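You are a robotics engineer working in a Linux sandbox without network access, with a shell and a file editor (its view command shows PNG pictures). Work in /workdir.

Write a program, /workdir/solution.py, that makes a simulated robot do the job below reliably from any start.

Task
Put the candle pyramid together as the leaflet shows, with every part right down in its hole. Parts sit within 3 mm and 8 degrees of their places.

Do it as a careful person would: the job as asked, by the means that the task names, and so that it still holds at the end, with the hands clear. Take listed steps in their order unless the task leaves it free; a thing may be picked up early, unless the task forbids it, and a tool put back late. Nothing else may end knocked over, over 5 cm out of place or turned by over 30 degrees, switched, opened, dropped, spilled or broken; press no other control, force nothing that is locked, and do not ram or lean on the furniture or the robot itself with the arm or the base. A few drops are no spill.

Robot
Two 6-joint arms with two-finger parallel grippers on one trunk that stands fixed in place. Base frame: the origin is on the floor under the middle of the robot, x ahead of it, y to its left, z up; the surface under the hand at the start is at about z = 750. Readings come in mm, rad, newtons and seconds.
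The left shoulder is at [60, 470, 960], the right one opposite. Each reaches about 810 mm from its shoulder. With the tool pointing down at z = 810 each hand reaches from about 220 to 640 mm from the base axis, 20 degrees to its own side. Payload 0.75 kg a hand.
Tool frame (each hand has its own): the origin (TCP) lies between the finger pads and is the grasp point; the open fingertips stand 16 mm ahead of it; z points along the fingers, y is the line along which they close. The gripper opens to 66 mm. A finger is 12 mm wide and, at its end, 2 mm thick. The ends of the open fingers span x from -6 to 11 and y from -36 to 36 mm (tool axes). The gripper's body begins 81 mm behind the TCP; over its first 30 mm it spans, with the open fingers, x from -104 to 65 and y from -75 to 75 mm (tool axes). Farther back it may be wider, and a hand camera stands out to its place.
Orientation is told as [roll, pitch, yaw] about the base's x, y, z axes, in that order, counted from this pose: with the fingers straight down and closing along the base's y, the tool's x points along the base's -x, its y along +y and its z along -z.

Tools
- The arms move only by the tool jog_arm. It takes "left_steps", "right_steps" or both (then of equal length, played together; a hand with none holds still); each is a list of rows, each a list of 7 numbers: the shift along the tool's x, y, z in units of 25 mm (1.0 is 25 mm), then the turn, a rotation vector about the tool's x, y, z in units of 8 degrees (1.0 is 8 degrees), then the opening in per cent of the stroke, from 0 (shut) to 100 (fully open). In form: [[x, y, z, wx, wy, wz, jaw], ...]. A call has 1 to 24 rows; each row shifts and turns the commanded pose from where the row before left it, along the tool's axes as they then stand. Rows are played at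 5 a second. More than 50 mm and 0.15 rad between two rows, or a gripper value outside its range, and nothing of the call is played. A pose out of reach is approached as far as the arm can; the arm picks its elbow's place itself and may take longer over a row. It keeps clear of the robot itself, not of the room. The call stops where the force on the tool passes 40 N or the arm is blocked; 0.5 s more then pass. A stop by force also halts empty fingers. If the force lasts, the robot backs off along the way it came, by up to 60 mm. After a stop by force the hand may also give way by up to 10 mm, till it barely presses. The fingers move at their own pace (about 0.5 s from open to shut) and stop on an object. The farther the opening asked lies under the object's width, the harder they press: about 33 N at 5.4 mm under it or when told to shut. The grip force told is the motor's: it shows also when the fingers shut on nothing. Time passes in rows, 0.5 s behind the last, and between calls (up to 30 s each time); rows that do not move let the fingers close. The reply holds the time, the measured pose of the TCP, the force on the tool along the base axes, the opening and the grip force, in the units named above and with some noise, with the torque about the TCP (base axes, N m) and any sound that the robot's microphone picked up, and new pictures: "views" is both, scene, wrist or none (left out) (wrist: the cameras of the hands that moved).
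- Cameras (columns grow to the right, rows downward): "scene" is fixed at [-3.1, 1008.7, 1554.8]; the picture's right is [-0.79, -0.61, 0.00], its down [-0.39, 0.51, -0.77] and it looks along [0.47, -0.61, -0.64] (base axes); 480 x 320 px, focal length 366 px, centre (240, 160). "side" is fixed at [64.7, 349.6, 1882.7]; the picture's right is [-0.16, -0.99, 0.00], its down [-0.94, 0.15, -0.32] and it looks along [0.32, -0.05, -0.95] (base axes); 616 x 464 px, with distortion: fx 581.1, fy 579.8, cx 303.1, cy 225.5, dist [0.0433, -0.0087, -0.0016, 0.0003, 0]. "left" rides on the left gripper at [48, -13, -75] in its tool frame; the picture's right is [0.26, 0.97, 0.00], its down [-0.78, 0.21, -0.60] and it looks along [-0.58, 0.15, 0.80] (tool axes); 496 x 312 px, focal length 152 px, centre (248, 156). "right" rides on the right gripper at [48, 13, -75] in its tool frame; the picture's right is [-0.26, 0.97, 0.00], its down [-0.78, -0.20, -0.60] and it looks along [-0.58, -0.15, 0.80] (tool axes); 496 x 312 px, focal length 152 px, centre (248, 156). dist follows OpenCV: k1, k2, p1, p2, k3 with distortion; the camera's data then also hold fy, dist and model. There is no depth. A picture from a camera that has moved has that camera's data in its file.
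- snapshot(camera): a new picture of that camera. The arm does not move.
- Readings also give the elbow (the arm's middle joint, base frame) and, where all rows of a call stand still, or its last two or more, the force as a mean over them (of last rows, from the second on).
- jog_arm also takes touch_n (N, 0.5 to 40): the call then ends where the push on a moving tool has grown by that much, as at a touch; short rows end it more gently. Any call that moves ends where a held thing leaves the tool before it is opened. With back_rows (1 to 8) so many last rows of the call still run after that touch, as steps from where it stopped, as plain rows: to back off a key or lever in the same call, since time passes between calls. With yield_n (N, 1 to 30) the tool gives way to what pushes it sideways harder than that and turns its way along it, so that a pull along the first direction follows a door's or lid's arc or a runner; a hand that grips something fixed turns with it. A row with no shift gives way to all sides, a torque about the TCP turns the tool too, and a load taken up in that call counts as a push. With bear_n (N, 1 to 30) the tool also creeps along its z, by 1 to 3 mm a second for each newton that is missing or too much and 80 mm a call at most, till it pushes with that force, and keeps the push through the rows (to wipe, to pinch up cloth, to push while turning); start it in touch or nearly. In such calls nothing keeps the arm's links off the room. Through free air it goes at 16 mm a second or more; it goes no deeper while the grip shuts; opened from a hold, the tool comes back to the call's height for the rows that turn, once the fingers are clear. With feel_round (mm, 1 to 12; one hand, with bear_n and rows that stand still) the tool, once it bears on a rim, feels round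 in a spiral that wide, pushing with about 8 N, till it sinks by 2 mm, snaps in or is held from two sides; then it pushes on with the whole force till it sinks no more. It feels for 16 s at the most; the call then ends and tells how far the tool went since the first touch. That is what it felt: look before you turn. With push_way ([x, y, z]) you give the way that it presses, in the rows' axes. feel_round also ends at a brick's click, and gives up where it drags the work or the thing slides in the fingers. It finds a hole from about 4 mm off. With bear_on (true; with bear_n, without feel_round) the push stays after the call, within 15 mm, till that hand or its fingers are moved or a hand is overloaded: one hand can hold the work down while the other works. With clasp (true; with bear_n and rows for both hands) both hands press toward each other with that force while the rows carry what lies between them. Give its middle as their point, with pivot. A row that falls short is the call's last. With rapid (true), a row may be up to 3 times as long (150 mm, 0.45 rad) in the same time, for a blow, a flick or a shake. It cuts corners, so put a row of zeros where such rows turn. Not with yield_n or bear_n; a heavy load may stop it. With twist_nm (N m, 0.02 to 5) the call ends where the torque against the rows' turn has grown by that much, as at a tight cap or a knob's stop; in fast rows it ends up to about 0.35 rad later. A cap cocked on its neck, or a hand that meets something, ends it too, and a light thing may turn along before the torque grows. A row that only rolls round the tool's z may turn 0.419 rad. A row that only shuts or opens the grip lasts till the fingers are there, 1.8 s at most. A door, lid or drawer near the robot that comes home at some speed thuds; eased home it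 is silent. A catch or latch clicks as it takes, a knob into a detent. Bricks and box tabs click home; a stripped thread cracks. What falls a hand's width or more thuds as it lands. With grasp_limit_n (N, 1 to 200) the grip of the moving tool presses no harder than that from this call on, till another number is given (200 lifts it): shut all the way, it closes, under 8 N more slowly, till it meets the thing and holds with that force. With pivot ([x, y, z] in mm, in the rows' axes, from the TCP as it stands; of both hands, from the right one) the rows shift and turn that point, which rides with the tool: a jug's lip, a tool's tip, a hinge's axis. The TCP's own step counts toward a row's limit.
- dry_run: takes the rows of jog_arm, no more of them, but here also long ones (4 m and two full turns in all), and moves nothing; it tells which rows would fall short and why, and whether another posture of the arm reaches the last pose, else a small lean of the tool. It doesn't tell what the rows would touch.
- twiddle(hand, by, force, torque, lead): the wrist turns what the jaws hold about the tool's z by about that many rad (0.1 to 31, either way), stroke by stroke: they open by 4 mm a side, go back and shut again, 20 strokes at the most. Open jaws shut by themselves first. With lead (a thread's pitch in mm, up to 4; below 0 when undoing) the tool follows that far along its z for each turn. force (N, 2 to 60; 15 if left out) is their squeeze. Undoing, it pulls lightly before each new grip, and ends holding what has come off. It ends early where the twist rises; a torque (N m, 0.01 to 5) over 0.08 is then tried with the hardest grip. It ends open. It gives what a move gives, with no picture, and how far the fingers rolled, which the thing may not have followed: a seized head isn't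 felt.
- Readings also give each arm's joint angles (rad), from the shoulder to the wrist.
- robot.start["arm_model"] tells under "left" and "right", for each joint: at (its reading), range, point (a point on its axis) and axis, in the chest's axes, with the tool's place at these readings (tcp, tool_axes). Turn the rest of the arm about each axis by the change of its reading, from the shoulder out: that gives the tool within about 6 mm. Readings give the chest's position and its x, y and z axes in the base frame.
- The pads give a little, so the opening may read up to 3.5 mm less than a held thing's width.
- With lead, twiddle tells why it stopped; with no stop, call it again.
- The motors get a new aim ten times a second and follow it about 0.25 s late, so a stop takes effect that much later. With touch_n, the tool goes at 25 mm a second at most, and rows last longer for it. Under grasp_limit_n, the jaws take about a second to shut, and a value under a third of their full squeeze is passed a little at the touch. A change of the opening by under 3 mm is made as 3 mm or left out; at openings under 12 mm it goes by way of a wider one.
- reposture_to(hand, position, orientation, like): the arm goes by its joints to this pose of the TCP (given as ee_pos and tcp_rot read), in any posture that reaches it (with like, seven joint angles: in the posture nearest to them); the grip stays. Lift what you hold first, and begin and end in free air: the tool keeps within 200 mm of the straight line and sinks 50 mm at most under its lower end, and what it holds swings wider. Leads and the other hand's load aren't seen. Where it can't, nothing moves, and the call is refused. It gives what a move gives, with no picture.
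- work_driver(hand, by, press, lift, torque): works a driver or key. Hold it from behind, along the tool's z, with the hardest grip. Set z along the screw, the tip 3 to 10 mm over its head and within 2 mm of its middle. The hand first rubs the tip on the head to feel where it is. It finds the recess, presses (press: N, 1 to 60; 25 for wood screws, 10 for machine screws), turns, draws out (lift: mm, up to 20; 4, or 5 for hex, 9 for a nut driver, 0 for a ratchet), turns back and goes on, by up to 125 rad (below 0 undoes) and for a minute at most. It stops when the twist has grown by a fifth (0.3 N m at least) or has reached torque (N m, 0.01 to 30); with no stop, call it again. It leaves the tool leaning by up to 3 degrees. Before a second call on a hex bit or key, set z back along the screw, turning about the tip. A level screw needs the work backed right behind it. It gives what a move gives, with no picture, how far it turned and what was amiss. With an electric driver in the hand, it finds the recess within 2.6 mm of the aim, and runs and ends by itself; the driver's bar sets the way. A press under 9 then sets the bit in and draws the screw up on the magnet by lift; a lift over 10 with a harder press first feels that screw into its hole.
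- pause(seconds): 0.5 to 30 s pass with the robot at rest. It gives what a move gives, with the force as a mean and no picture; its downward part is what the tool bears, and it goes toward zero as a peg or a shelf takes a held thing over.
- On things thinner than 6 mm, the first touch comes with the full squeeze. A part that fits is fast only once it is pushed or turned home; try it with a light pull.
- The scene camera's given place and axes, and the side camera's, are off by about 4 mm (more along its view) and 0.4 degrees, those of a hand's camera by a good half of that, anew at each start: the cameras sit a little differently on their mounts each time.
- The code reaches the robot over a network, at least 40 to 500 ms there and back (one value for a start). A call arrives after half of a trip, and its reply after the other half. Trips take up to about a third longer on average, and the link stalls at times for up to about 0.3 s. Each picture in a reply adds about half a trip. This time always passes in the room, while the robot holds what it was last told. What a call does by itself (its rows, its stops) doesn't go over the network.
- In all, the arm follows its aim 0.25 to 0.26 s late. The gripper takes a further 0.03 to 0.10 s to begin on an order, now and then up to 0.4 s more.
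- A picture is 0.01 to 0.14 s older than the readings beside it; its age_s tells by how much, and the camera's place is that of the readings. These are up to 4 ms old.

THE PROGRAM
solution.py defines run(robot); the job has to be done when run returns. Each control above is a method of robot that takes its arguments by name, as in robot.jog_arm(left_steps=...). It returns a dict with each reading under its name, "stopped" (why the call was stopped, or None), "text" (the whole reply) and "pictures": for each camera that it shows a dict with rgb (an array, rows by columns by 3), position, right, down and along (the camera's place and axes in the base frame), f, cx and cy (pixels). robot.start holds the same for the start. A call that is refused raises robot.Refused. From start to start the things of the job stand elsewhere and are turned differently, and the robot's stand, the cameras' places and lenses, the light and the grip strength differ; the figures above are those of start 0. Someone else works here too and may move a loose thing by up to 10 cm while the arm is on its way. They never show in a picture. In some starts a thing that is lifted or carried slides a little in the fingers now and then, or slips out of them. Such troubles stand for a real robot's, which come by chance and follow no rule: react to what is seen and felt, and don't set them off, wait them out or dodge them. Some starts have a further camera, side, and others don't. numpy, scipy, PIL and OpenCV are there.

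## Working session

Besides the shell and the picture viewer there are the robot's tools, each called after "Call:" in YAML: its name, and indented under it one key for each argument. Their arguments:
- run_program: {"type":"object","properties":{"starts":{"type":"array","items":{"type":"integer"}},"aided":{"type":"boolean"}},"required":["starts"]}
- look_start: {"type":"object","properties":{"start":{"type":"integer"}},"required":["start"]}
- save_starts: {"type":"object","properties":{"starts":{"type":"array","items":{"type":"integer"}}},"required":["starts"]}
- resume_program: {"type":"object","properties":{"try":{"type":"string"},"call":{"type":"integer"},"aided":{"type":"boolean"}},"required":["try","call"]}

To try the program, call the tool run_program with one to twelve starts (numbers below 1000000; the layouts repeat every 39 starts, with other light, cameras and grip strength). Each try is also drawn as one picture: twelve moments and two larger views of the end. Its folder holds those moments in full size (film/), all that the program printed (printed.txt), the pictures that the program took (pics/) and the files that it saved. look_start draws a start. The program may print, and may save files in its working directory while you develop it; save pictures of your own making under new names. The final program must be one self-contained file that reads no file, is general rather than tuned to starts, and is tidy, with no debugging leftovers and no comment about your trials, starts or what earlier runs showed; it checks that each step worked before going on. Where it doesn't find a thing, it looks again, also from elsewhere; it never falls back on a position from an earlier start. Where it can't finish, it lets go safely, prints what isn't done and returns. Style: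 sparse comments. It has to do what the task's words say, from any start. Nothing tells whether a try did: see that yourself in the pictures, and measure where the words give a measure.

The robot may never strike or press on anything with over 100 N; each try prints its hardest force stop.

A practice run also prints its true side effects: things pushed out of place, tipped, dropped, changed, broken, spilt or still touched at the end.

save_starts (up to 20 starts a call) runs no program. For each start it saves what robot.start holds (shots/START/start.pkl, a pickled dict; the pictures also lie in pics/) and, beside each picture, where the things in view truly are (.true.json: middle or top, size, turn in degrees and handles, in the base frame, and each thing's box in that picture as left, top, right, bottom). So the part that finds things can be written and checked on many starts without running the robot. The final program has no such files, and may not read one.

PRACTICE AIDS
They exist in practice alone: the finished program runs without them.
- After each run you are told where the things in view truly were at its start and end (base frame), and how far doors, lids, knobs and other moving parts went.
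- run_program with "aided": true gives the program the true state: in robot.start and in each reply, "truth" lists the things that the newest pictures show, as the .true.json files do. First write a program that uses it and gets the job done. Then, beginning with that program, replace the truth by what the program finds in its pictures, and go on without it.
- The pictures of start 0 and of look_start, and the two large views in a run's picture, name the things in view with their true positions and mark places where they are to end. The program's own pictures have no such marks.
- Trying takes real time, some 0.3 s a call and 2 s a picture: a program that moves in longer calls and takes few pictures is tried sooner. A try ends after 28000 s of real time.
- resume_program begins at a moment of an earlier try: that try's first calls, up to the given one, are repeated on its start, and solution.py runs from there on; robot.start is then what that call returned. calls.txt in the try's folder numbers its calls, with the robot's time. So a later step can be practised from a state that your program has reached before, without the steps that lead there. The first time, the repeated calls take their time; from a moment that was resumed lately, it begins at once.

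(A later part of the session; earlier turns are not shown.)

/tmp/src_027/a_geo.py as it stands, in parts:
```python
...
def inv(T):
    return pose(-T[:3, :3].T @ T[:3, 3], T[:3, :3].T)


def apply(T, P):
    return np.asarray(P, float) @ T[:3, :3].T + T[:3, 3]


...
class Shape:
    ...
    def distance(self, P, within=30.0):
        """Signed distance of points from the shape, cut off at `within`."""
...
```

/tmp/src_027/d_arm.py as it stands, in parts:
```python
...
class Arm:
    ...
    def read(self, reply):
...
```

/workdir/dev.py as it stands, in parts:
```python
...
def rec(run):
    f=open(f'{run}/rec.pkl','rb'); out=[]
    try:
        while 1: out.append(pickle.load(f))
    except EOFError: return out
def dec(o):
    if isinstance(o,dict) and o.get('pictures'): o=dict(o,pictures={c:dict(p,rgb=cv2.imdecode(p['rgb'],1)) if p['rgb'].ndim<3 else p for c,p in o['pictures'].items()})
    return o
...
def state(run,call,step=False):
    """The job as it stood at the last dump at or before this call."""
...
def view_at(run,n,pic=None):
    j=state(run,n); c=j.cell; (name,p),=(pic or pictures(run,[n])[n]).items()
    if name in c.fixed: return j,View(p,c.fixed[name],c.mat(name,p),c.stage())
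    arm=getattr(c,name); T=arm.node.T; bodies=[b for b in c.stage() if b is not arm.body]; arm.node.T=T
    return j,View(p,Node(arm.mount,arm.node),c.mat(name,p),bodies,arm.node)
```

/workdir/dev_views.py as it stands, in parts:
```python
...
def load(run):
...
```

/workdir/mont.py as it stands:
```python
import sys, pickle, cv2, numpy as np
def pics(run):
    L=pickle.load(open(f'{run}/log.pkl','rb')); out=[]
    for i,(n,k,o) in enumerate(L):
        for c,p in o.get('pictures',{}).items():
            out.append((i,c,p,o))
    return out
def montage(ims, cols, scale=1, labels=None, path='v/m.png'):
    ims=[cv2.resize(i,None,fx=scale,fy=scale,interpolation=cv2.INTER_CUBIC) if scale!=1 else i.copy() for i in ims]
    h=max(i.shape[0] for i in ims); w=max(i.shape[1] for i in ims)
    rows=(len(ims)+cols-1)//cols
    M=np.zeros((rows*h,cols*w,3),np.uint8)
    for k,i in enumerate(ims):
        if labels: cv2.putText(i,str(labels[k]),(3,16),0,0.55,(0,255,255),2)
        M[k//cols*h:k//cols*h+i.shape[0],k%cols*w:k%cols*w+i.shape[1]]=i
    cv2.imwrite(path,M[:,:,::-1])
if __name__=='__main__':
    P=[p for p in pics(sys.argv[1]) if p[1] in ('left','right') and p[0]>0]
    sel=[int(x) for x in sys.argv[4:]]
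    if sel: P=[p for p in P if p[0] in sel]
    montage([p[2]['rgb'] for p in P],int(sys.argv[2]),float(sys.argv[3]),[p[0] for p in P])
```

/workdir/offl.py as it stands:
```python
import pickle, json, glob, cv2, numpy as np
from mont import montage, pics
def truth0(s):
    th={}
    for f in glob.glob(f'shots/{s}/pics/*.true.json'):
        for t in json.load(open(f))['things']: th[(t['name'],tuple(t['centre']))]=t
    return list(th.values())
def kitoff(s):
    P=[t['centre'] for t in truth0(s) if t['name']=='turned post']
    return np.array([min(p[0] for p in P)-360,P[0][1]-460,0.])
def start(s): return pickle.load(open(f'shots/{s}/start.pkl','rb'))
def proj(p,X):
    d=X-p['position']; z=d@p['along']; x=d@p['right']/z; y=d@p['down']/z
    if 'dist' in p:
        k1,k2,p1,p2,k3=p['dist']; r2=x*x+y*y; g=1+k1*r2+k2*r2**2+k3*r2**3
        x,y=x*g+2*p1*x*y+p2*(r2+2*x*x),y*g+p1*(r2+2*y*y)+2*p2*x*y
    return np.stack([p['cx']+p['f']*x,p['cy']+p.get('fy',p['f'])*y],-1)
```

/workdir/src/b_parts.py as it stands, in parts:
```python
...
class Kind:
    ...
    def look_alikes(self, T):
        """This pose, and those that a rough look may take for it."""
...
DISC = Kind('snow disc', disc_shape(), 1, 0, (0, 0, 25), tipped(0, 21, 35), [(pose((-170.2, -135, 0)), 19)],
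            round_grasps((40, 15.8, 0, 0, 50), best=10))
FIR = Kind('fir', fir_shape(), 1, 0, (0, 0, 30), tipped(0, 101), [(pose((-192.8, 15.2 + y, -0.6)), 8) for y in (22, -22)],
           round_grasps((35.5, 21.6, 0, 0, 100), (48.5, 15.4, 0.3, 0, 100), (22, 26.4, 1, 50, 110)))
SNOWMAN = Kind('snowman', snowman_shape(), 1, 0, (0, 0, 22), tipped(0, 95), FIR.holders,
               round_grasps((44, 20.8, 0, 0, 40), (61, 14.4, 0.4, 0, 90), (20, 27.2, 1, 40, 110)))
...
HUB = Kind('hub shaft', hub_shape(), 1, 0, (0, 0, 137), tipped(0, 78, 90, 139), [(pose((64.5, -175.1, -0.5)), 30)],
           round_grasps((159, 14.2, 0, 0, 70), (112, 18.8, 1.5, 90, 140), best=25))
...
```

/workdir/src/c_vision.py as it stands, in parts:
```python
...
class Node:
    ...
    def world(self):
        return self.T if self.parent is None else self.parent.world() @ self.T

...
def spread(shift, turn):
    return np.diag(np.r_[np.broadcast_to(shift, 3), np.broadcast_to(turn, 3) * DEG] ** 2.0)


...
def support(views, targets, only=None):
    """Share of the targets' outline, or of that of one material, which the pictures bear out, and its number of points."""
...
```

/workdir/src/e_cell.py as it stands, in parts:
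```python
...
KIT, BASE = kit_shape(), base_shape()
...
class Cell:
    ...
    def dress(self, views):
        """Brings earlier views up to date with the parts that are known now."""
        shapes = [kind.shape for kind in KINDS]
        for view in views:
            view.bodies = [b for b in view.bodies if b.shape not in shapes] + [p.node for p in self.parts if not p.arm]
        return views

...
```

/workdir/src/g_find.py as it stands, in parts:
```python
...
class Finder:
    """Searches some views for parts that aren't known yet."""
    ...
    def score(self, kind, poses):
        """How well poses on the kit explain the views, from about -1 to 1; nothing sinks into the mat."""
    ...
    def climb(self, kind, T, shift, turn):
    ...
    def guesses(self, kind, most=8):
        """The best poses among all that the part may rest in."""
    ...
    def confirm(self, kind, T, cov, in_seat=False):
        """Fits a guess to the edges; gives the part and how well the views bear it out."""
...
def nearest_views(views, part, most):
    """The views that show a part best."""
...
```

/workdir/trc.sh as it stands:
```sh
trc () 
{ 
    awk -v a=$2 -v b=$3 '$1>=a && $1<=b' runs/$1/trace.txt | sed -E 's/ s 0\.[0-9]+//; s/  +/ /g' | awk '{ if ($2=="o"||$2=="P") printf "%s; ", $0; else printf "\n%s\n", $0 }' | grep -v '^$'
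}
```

```bash
cd /workdir && cat src/g_find.py && cat t77.py && cat dev.py
```

```text
# ---------------------------------------------------------------- finding parts

class Evidence:
    """For each material, how much better it would explain a view's pixels than the known things do."""

    LOG = np.round(50 * np.log(np.arange(256) / 255 + 0.15)).astype(np.int8)

    def __init__(self, view):
        self.view = view
        self.v, self.u = np.mgrid[0:view.rgb.shape[0]:2, 0:view.rgb.shape[1]:2]
        self.depth, self.colour = np.full(self.u.shape, 1e4, np.float32), np.full(self.u.shape, OTHER, np.uint8)
        self.add(view.bodies)

    def add(self, bodies):
        view, around = self.view, np.ones((3, 3), np.uint8)
        rays = view.rays(np.c_[self.u.ravel(), self.v.ravel()] + 0.5)
        depth, colour, _ = (a.reshape(self.u.shape) for a in cast([(b.shape, b.world()) for b in bodies], view.eye(), rays))
        nearer = depth < self.depth
        self.depth[nearer], self.colour[nearer] = depth[nearer], colour[nearer]
        self.free = cv2.erode(self.depth, around)
        colour, match = self.colour.repeat(2, 0).repeat(2, 1)[:len(view.rgb), :view.rgb.shape[1]], self.LOG[view.match]
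        known = np.full(colour.shape, -100, np.int8)
        for c in np.unique(colour):
            near = cv2.dilate((colour == c).astype(np.uint8), around) > 0
            known[near] = np.maximum(known[near], match[c][near] if c != OTHER else -35)
        self.gain = np.clip(match - known, -50, 50)

    def at(self, P, colours):
        """Gain at these points, the weight of the view there and the way to the camera."""
        uv, depth = self.view.project(P)
        u, v = (np.clip(uv[..., k] + 0.5, 0, self.view.size[k] - 1).astype(int) for k in (0, 1))
        sight = self.view.eye() - P
        far = np.sqrt(dot(sight, sight))
        seen = self.view.inside(uv, 0) & (depth > 20) & (far < self.free[v // 2, u // 2] + 6 + 0.03 * far)
        weight = seen * np.minimum(2 * self.view.f[0] / np.maximum(depth, 20), 1.8)
        return self.gain[colours, v, u] / 50, weight, sight / far[..., None]


LOW, PITCH = np.array([-300, -480, -10]), np.array([4, 4, 6])
VOXELS = (LOW + np.moveaxis(np.mgrid[:125, :235, :20], 0, -1) * PITCH).astype(np.float32)


class Finder:
    """Searches some views for parts that aren't known yet."""

    def __init__(self, cell, views):
        self.cell, self.views = cell, cell.dress(views)
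        self.evidence = [Evidence(view) for view in views]

    def score(self, kind, poses):
        """How well poses on the kit explain the views, from about -1 to 1; nothing sinks into the mat."""
        P = kind.skin @ poses[:, :3, :3].transpose(0, 2, 1) + poses[:, None, :3, 3]
        sunk = (np.maximum(-2 - P[..., 2], 0) * (P[..., 0] > MAT_X[0]) * (P[..., 0] < MAT_X[1])).max(1)
        P, N = apply(self.cell.kit.T, P), kind.normals @ (self.cell.kit.T @ poses)[:, :3, :3].transpose(0, 2, 1)
        total = weight = 0
        for e in self.evidence:
            if e.at(P[::7, ::9], MAT)[1].any():
                gain, seen, sight = e.at(P, kind.colours)
                w = seen * np.maximum(dot(N, sight), 0)
                total, weight = total + (w * gain).sum(1), weight + w.sum(1)
        return total / (weight + 0.08 * len(kind.skin)) - 0.03 * sunk

    def climb(self, kind, T, shift, turn):
        for scale in (1, 0.8, 0.6, 0.4, 0.25):
            d = RNG.normal(size=(120, 6)) * RNG.uniform(0.2, 1.2, (120, 1)) * scale
            d[0] = 0
            key = T @ pose(kind.key)
            poses = np.array([nudge(key, x) for x in d * np.r_[shift, np.radians(turn)]]) @ pose(-kind.key)
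            score = self.score(kind, poses)
            T = poses[score.argmax()]
        return score.max(), T

    def volume(self, colour):
        """The views' mean gain for a material at each voxel over the kit."""
        P = apply(self.cell.kit.T, VOXELS).astype(np.float32)
        total, weight = np.zeros((2, *P.shape[:3]), np.float32)
        for k in range(P.shape[2]):
            for e in self.evidence:
                gain, seen, _ = e.at(P[:, :, k], colour)
                total[:, :, k] += gain * seen
                weight[:, :, k] += seen
        return np.pad(np.moveaxis(total / (weight + 0.7), 2, 0), ((0, 0), (40, 40), (40, 40)), constant_values=-0.3)

    def guesses(self, kind, most=8):
        """The best poses among all that the part may rest in."""
        volume, points = self.volume(kind.colour), kind.skin[kind.colours == kind.colour][:40] - kind.key
        nx, ny = VOXELS.shape[:2]
        best, which, poses = np.full((nx, ny), -np.inf), np.zeros((nx, ny), int), []
        for R, level in itertools.product(kind.rests, (-7, 0, BOARD_TOP)):
            height = level - ((kind.points - kind.key) @ R[2]).min()
            for turn in range(0, 360 // (kind.folds or (1 if R[2, 2] < 0.99 else 360)), 12):
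                Q = rot(Z * turn * DEG) @ R
                cells = np.rint((points @ Q.T + (height - LOW[2]) * Z) / PITCH).astype(int) + (40, 40, 0)
                heat = sum(volume[k, i:i + nx, j:j + ny] for i, j, k in cells if 0 <= k < len(volume)) / len(cells)
                which[heat > best], best = len(poses), np.maximum(best, heat)
                poses.append(pose(height * Z - Q @ kind.key, Q))
        peaks = np.argwhere((best == cv2.dilate(best, np.ones((9, 9)))) & (best > 0))
        peaks = sorted(map(tuple, peaks), key=lambda p: -best[p])[:most]
        return [shifted(poses[which[p]], VOXELS[p][0] * (1, 1, 0)) for p in peaks]

    def confirm(self, kind, T, cov, in_seat=False):
        """Fits a guess to the edges; gives the part and how well the views bear it out."""
        part = Part(kind, self.cell.kit.T @ T, cov, self.cell.kit)
        for view in self.views:
            view.bodies.append(part.node)
        views = nearest_views(self.views, part, 4)
        prior = about(cov, T[:3, :3] @ kind.key)
        part.cov = fit(views, [part.node], {part.node: (T, prior)}, ROUGH[2:] + FINE[:3])[part.node]
        edges, count = support(views, [part.node])
        for view in self.views:
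            view.bodies.remove(part.node)
        colour = self.score(kind, part.node.T[None])[0]
        clash = any(p.kind.shape.distance(apply(inv(p.world()) @ part.world(), kind.points)).min() < -4
                    for p in self.cell.parts if not (in_seat and p.seat))
        clash |= lowest(part) < -6 or apply(inv(self.cell.room.T) @ part.world(), kind.key)[0] > LEAFLET_AT - 3
        return part, 0 if clash or count < 15 or colour < 0.0 else edges + 0.5 * colour

    def accept(self, part):
        self.cell.parts.append(part)
        self.cell.dress(self.views)
        for e in self.evidence:
            e.add([part.node])

    def missing(self, kind):
        return kind.count - sum(part.kind is kind for part in self.cell.parts)

    def search(self):
        for kind in KINDS:
            places = [(T, False) for T, _ in kind.holders if kind not in (FIR, SNOWMAN)]
            places += [(inv(self.cell.kit.T) @ seat.world(), True)
                       for seat in vacant(self.cell, None, seats_of(self.cell, kind))]
            for T, in_seat in places:
                if self.missing(kind) and self.score(kind, T[None])[0] > -0.1:
                    part, quality = self.confirm(kind, T, spread(1.5, 1.5), in_seat)
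                    if quality > 0.75:
                        self.accept(part)
        for least in (0.95, 0.68):
            for kind in KINDS:
                guesses = self.guesses(kind) + [T for T, _ in kind.holders] if self.missing(kind) else []
                while self.missing(kind):
                    climbed = sorted((self.climb(kind, T, (4, 4, 4), (7, 7, 7)) for T in guesses
                                      if self.score(kind, T[None])[0] > 0), key=lambda c: -c[0])
                    tried = [self.confirm(kind, U, spread(4, 7)) for score, T in climbed[:4] if score > 0.1
                             for U in kind.look_alikes(T)]
                    part, quality = max(tried, key=lambda t: t[1], default=(None, 0))
                    if quality < least:
                        break
                    self.accept(part)


def lowest(part):
    """The least height over the mat of a part that lies on the kit."""
    x, _, z = apply(part.node.T, part.kind.points).T
    return z[(x > MAT_X[0]) & (x < MAT_X[1])].min(initial=9.0)


def nearest_views(views, part, most):
    """The views that show a part best."""
    rated = []
    for view in views:
        count = len(Edges(view, [part.node]).uv)
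        if count > 8:
            rated.append((count * (1 if view.hand else 0.3), len(rated), view))
    return [view for _, _, view in sorted(rated, reverse=True)[:most]]


def about(cov, point):
    """The covariance of a pose whose errors are given as shifts and turns about a point at this offset from its origin."""
    A = np.eye(6)
    A[:3, 3:] = cross(point, np.eye(3)).T
    return A @ cov @ A.T
exec(open('dev.py').read())
run=sys.argv[1]; first=next(int(l.split()[0]) for l in open('runs/%s/trace.txt'%run) if '== survey' in l)
if len(sys.argv)>3:
    exec(open('/tmp/src_026/c_vision.py').read().split('RNG =')[0])
f=open('runs/%s/rec.pkl'%run,'rb'); j=state(run,first,True); c=j.cell; views=[]; allp=list(c.parts)
for n in range(first+1):
    name,k,o=pickle.load(f)
    if name=='snapshot' and n>5:
        jj,v=view_at(run,n,dec(o)['pictures']); views.append(v); tr=o['truth']
        for b in v.bodies:
            if b.shape is KIT: b.T=c.kit.T
kinds=eval(sys.argv[2])
for seed in range(3):
    RNG=np.random.default_rng(seed)
    c.parts=[p for p in allp if not (p.kind in kinds and in_holder(p) is None)]; n0=len(c.parts); t=time.time()
    F=Finder(c,views); F.search()
    print(seed,[(p.kind.name,apply(p.world(),p.kind.shape.middle).round().tolist(),round(angle(p.node.T[:3,2],Z)/DEG),round(math.atan2(*p.world()[1::-1,2])/DEG),round(support(nearest_views(views,p,4),[p.node])[0],2)) for p in c.parts[n0:]],'%.0fs'%(time.time()-t))
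print([(p.kind.name,round(F.score(p.kind,p.node.T[None])[0],2)) for p in allp if p.kind in kinds and in_holder(p) is None])
for p in c.parts[n0:]:
    print(p.kind.name,p.node.T[:3,3],p.node.T[:3,:3].round(2).tolist(),'lowest',lowest(p),'overhanging',p in j.overhanging())
    m=Planner(c).plan([p],holders_of(c,p))
    if m:
        g=m.take.grasp; print('plan',m.cost,m.leave,m.take.arm.side,apply(g.T,PAD),g.width,g.askew/DEG,m.take.T[:3,:3]@g.T[:3,2],m.take.cost,m.take.opening)
    for to in SHIFTS:
        b=c.kit.T; c.kit.T=shifted(b,to); m=Planner(c).rescue([p]); c.kit.T=b
        print(to,m and (m.cost,m.take.arm.side,apply(m.take.grasp.T,PAD),m.take.grasp.askew/DEG))
import glob, pickle, sys, time, os
exec(compile(''.join(open(f).read() for f in sorted(glob.glob('/workdir/src/?_*.py'))),'all.py','exec'))
import offl
from mont import montage
np.set_printoptions(suppress=True,linewidth=200,precision=2)
def rec(run):
    f=open(f'{run}/rec.pkl','rb'); out=[]
    try:
        while 1: out.append(pickle.load(f))
    except EOFError: return out
def dec(o):
    if isinstance(o,dict) and o.get('pictures'): o=dict(o,pictures={c:dict(p,rgb=cv2.imdecode(p['rgb'],1)) if p['rgb'].ndim<3 else p for c,p in o['pictures'].items()})
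    return o
def draw(view,targets=None,sc=2,crop=None,dots=True):
    im=cv2.resize((255*(view.rgb/255.)**0.8).astype(np.uint8),None,fx=sc,fy=sc,interpolation=cv2.INTER_CUBIC)
    e=Edges(view,[b for b in view.bodies if b.shape not in (ROOM,LINK,PALM)] if targets is None else targets)
    if len(e.uv) and dots:
        r,q=e.search(2)
        for uv,a,b in zip(e.uv,r,q):
            u,v=np.round((uv+0.5)*sc-0.5).astype(int); im[v-(sc>1.5):v+1,u-(sc>1.5):u+1]=(0,255,255) if abs(a)<.9 and b>.25 else (255,0,255)
    if crop: im=im[int(crop[1]*sc):int(crop[3]*sc),int(crop[0]*sc):int(crop[2]*sc)].copy()
    return im
class Done(BaseException): pass
class Replay:
    class Refused(Exception): pass
    def __init__(s,run,stop=None): s.R=rec(run); s.start=dec(s.R[0][2]); s.n=0; s.stop=min(stop or 10**6,len(s.R)-1); s.bad=0
    def __getattr__(s,name):
        def f(**k):
            if s.n>=s.stop: raise Done()
            s.n+=1; n,kk,o=s.R[s.n]
            if n!=name or set(k)!=set(kk) or any(np.shape(k[a])!=np.shape(kk[a]) for a in k):
                if not s.bad: print('DIVERGED at',s.n,name,n)
                s.bad+=1
                if n!=name: raise Done()
            if isinstance(o,str): raise s.Refused(o)
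            return dec(o)
        return f
def replay(run,stop=None,patch=None,quiet=True,src=None):
    import io,contextlib
    G={'__name__':'sol'}; exec(compile(open(src or run+'/solution.py').read(),'sol.py','exec'),G); r=Replay(run,stop); G['ROBOT']=r
    if patch: patch(G)
    cwd=os.getcwd(); os.chdir('/tmp')
    try:
        with contextlib.redirect_stdout(io.StringIO() if quiet else sys.stdout): G['run'](r)
    except Done as e:
        tb=e.__traceback__; G['FRAMES']=[]
        while tb: G['FRAMES'].append(tb.tb_frame); tb=tb.tb_next
    except Exception as e: print('ended by',repr(e))
    finally: os.chdir(cwd)
    if r.bad: print('diverged',r.bad)
    return G

def _shapes(): return [KIT, BASE, ROOM, STAND, LINK, PALM, FINGERS[1], FINGERS[-1], UNSEEN] + [k.shape for k in KINDS]
class _U(pickle.Unpickler):
    def persistent_load(s,p):
        return {'class':lambda:globals()[p[1]],'kind':lambda:next(k for k in KINDS if k.name==p[1]),'shape':lambda:_shapes()[p[1]],'none':lambda:None}[p[0]]()
def state(run,call,step=False):
    """The job as it stood at the last dump at or before this call."""
    import io
    f=open('runs/%s/states.pkl'%run,'rb'); last=None
    while 1:
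        try: n,st,b=pickle.load(f)
        except EOFError: break
        if n>call: break
        if st or not step: last=b
    return _U(io.BytesIO(last)).load()
def pictures(run,calls):
    f=open('runs/%s/rec.pkl'%run,'rb'); out={}
    for n in range(max(calls)+1):
        o=pickle.load(f)[2]
        if n in calls: out[n]=dec(o)['pictures']
    return out
def view_at(run,n,pic=None):
    j=state(run,n); c=j.cell; (name,p),=(pic or pictures(run,[n])[n]).items()
    if name in c.fixed: return j,View(p,c.fixed[name],c.mat(name,p),c.stage())
    arm=getattr(c,name); T=arm.node.T; bodies=[b for b in c.stage() if b is not arm.body]; arm.node.T=T
    return j,View(p,Node(arm.mount,arm.node),c.mat(name,p),bodies,arm.node)
```

```bash
cd /workdir && . ./trc.sh; trc 034_start138 0 170 | cut -c1-220 | head -60; ls runs/034_start138/pics | head -40
```

```text
43 == survey 18 seated 0
43 == take snow disc l [-170,-135,1] tilt 0 g [0,40] 15 tool 15 c 0.7 t 79 wall 152 28 base [-0.2,0]
59 taken w 14.8 [0.5,0,-0.5,0,0.1,0]
59 -- leave final [0,0,7] tool 15 c 0.8
66 o [-0.7,0.3,37.1] t 0.1; 69 o [0.2,0.5,22.7] t 0.8; 71 P [-0.5,0.2,10.2] t 0.3; 
73 sunk [-0.5,-0.2,0.1]
76 seated snow disc [-0.2,-0.4,0] t 0.7
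76 == take fir l [-179,120,0] tilt 1 g [0,48] 20 tool 21 c 0.4 t 137 wall 216 31 base [-0.9,0.4]
93 taken w 14.6 [0.1,0,-0.7,0,0.1,0]
93 -- leave final [12,-31,26] tool 21 c 0.1
100 o [-0.3,0,23.5] t 0.4; 106 o [0,0.6,13.6] t 0.6; 115 o [0.1,0,10.5] t 1; 124 o [0.1,0,13.5] t 1.4; 126 P [0.3,0.4,1] t 0.5; 
126 sunk [0.8,0.1,1.1]
129 seated fir [0.7,0,0] t 0.7
129 ! TROUBLE a snowman is missing in step
167 == survey 18 seated 2
167 ! TROUBLE a snowman is missing in step
000_left.json
000_left.png
000_right.json
000_right.png
000_scene.json
000_scene.png
000_side.json
000_side.png
001_left.json
001_left.png
001_right.json
001_right.png
002_left.json
002_left.png
002_right.json
002_right.png
003_left.json
003_left.png
003_right.json
003_right.png
005_scene.json
005_scene.png
006_side.json
006_side.png
007_left.json
007_left.png
008_right.json
008_right.png
015_left.json
015_left.png
018_left.json
018_left.png
022_left.json
022_left.png
026_left.json
026_left.png
029_left.json
029_left.png
033_left.json
033_left.png
```

```bash
cd /workdir && cat show.py; grep -n snapshot runs/034_start138/calls.txt | head -30 | cut -c1-100 | tr '\n' ';'; ls runs/034_start138/pics | grep png | sed -n 10,30p | tr '\n' ' '
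```

```text
exec(open('dev.py').read())
run=sys.argv[1]; want=[int(x) for x in sys.argv[2].split(',')]; sc=float(sys.argv[3]) if len(sys.argv)>3 else 1
crop=eval(sys.argv[4]) if len(sys.argv)>4 else None; P=pictures(run,want)
ims=[draw(view_at(run,n,P[n])[1],sc=sc,crop=crop,dots=not os.environ.get('RAW')) for n in want]
montage(ims,max(1,min(len(ims),int(1500//ims[0].shape[1]))),labels=want)
4:4 6.5 s snapshot;5:5 6.9 s snapshot;6:6 8.4 s snapshot;7:7 9.1 s snapshot;12:12 19.9 s snapshot;15:15 24.2 s snapshot;18:18 29.0 s snapshot;21:21 33.4 s snapshot;24:24 37.4 s snapshot;27:27 42.6 s snapshot;28:28 43.0 s snapshot;29:29 43.3 s snapshot;35:35 70.4 s snapshot;38:38 74.7 s snapshot;41:41 78.8 s snapshot;42:42 80.4 s snapshot;43:43 80.7 s snapshot;49:49 100.3 s snapshot;52:52 103.2 s snapshot;54:54 105.8 s snapshot;56:56 107.9 s snapshot;59:59 112.2 s snapshot;63:63 120.2 s snapshot;66:66 123.3 s snapshot;69:69 127.0 s snapshot;71:71 129.4 s snapshot;76:76 137.0 s snapshot;79:79 144.9 s snapshot;82:82 148.1 s snapshot;85:85 151.9 s snapshot;003_right.png 005_scene.png 006_side.png 007_left.png 008_right.png 015_left.png 018_left.png 022_left.png 026_left.png 029_left.png 033_left.png 034_scene.png 035_side.png 044_right.png 047_right.png 051_right.png 052_scene.png 053_side.png 062_left.png 065_left.png 068_left.png 
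```

```bash
cd /workdir && RAW=1 python show.py 034_start138 "21,24,27,28,29,35,38,41" 1
```

```text
(no output)
```

View /workdir/v/m.png

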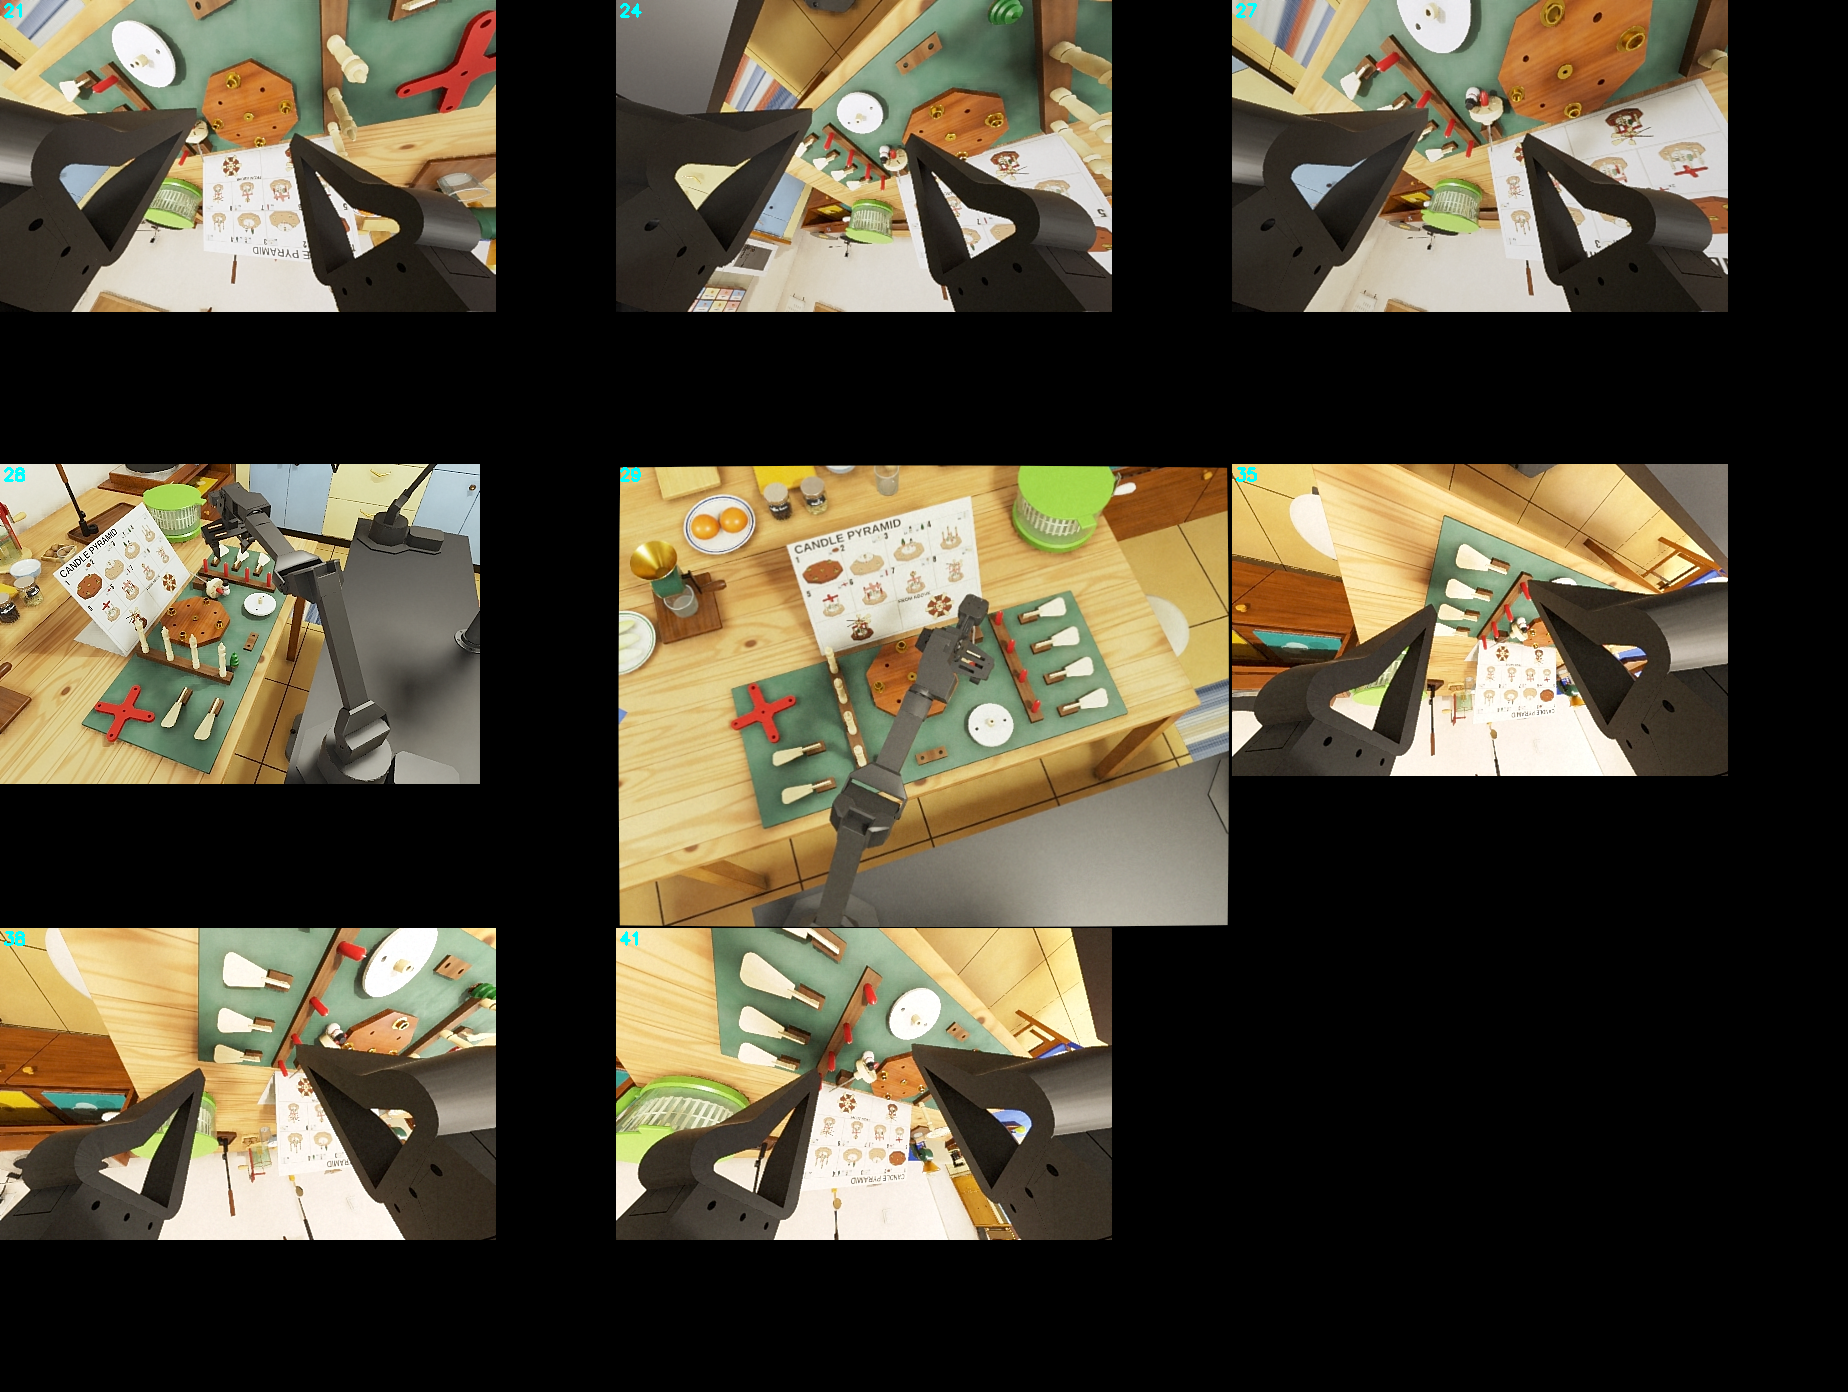

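```bash
cd /workdir && cat > t96.py <<'EOF'
exec(open('dev.py').read())
run=sys.argv[1]; a,b=map(int,sys.argv[2:4]); kind=eval(sys.argv[4])
f=open('runs/%s/rec.pkl'%run,'rb'); j=state(run,b,True); c=j.cell; views=[]
for n in range(b+1):
    name,k,o=pickle.load(f)
    if name=='snapshot' and n>a:
        jj,v=view_at(run,n,dec(o)['pictures']); views.append(v)
        for t in o.get('truth',[]):
            if any(w in t['name'] for w in ('snowman','hub')): last=globals().setdefault('TR',{}); TR[t['name']]=t
        for bd in v.bodies:
            if bd.shape is KIT: bd.T=c.kit.T
print({k:(t['centre'],t['tilt'],t['yaw']) for k,t in TR.items()})
for p in c.parts:
    if p.kind in (HUB,SNOWMAN,FIR,DISC): print(p.kind.name,apply(p.world(),p.kind.shape.middle),p.world()[:3,2],p.world()[:3,3],support(nearest_views(c.dress(views),p,4),[p.node]))
F=Finder(c,views)
G=F.guesses(kind)
for T in G:
    s,U=F.climb(kind,T,(4,4,4),(7,7,7))
    print('guess',apply(c.kit.T@T,kind.shape.middle),T[:3,2],round(F.score(kind,T[None])[0],2),'->',round(s,2),apply(c.kit.T@U,kind.shape.middle),U[:3,2])
    if s>0.1:
        for W in kind.look_alikes(U):
            part,q=F.confirm(kind,W,spread(4,7))
            cl=[(p.kind.name,p.kind.shape.distance(apply(inv(p.world()) @ part.world(), kind.points)).min()) for p in c.parts]
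            print('    ',apply(part.world(),kind.shape.middle),part.world()[:3,2],'q',q,'col',F.score(kind,part.node.T[None])[0],[x for x in cl if x[1]<3])
EOF
python t96.py 034_start138 5 43 SNOWMAN; python t96.py 034_start138 130 167 SNOWMAN
```

```text
{'wooden snowman': ([537.0, -20.0, 793.0], 0, 8.0), 'hub shaft': ([615.0, -28.0, 795.0], 90, -113.0)}
snow disc [404.38   4.99 785.84] [-0.01  0.    1.  ] [404.53   4.9  762.69] (np.float64(0.8241770247482034), 497)
hub shaft [549.22  12.94 828.25] [ 0.43 -0.47 -0.77] [511.21  54.62 895.99] (np.float64(0.5714696846621189), 289)
fir [395.43 259.53 792.82] [-0.01 -0.    1.  ] [395.78 259.6  761.83] (np.float64(0.8086491474538205), 194)
guess [722.46 -48.54 813.1 ] [0. 0. 1.] 0.35 -> 0.47 [719.19 -43.69 810.95] [ 0.66 -0.04  0.75]
     [718.66 -42.39 811.21] [ 0.65 -0.03  0.76] q 0 col 0.4703187758708231 []
guess [718.64  87.47 813.07] [0. 0. 1.] 0.3 -> 0.46 [727.1   83.81 811.67] [ 0.59 -0.37  0.71]
     [727.13  83.24 812.3 ] [ 0.59 -0.37  0.71] q 0 col 0.45849797590394925 []
guess [730.92 299.45 813.04] [0. 0. 1.] 0.28 -> 0.45 [745.63 310.82 815.04] [0.59 0.05 0.81]
     [745.63 310.82 815.04] [0.59 0.05 0.81] q 0 col 0.4510959491134973 []
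guess [717.79 168.64 794.42] [-0.1   0.99 -0.09] 0.41 -> 0.54 [729.35 179.19 793.2 ] [ 0.39  0.73 -0.56]
     [729.35 179.19 793.2 ] [ 0.39  0.73 -0.56] q 0 col 0.5392108415207105 []
     [723.88 170.74 802.21] [-0.4  -0.71  0.58] q 0 col 0.284714159787878 []
guess [708.04 272.25 794.4 ] [-0.31  0.95 -0.09] 0.46 -> 0.53 [707.92 274.66 787.02] [ 0.01  0.83 -0.56]
     [706.74 273.52 786.37] [ 0.07  0.89 -0.44] q 0 col 0.5077818782235883 []
     [707.55 262.72 792.89] [ 0.09 -0.81  0.58] q 0 col 0.34585094998598215 []
guess [534.5  -20.29 786.26] [0. 0. 1.] 0.18 -> 0.53 [535.33 -21.71 792.41] [-0.05 -0.04  1.  ]
     [535.98 -20.38 794.44] [ 0.01 -0.01  1.  ] q 0 col 0.48510988803292837 [('hub shaft', np.float64(-8.728886430571777))]
guess [425.53 -25.32 774.61] [-0.1  -0.99 -0.09] -0.14 -> -0.0 [426.13 -14.25 774.58] [-0.28 -0.94 -0.21]
guess [427.69   7.08 774.6 ] [-0.31 -0.95 -0.09] -0.1 -> -0.02 [423.96   3.05 775.37] [-0.26 -0.91 -0.32]
{'wooden snowman': ([537.0, -20.0, 793.0], 0, 8.0), 'hub shaft': ([615.0, -28.0, 795.0], 90, -113.0)}
snow disc [573.36 140.72 791.79] [-0.01  0.    1.  ] [573.48 140.63 768.64] (np.float64(0.9392273991832379), 458)
hub shaft [548.71  12.63 829.81] [ 0.43 -0.48 -0.77] [510.9   54.94 897.28] (np.float64(0.5438591992230931), 428)
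fir [584.48 108.72 819.12] [-0.01  0.01  1.  ] [584.76 108.45 788.13] (np.float64(0.8015560034248147), 208)
guess [718.46 -44.53 813.09] [0. 0. 1.] 0.3 -> 0.46 [733.92 -39.4  815.82] [ 0.58 -0.01  0.81]
     [733.78 -39.51 815.86] [ 0.58 -0.01  0.81] q 0 col 0.4551636967491973 []
guess [734.9  283.45 813.04] [0. 0. 1.] 0.3 -> 0.48 [740.8  285.84 830.03] [ 0.55 -0.2   0.81]
     [740.8  285.77 829.93] [ 0.55 -0.2   0.81] q 0 col 0.48088953620912567 []
guess [730.73 159.45 813.06] [0. 0. 1.] 0.29 -> 0.45 [727.21 168.62 814.57] [ 0.66 -0.34  0.67]
     [726.83 169.85 814.54] [ 0.65 -0.3   0.7 ] q 0 col 0.4411178679306803 []
     [716.73 176.12 804.97] [-0.64  0.35 -0.68] q 0 col 0.4689185563520417 []
guess [711.84 124.24 794.42] [-0.31  0.95 -0.09] 0.35 -> 0.5 [710.08 117.02 802.01] [ 0.09  0.66 -0.75]
     [707.34 116.87 800.29] [ 0.02  0.64 -0.77] q 0 col 0.49246715125924434 []
guess [534.5  -20.29 786.26] [0. 0. 1.] 0.2 -> 0.58 [536.17 -19.81 792.96] [0.01 0.04 1.  ]
     [536.09 -20.18 792.78] [ 0.   -0.01  1.  ] q 0 col 0.5554074290895289 [('hub shaft', np.float64(-8.465387186148945))]
guess [607.33 143.63 794.41] [ 0.5  -0.86 -0.09] -0.05 -> 0.0 [610.78 136.75 784.83] [-0.12 -0.88 -0.46]
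guess [561.52 110.91 794.4 ] [ 0.31 -0.95 -0.09] -0.06 -> -0.01 [558.05 112.56 800.68] [ 0.69 -0.72 -0.08]
guess [572.59 174.51 794.39] [-0.67  0.74 -0.09] -0.18 -> -0.06 [572.9  168.05 780.06] [-0.6   0.62 -0.5 ]
```

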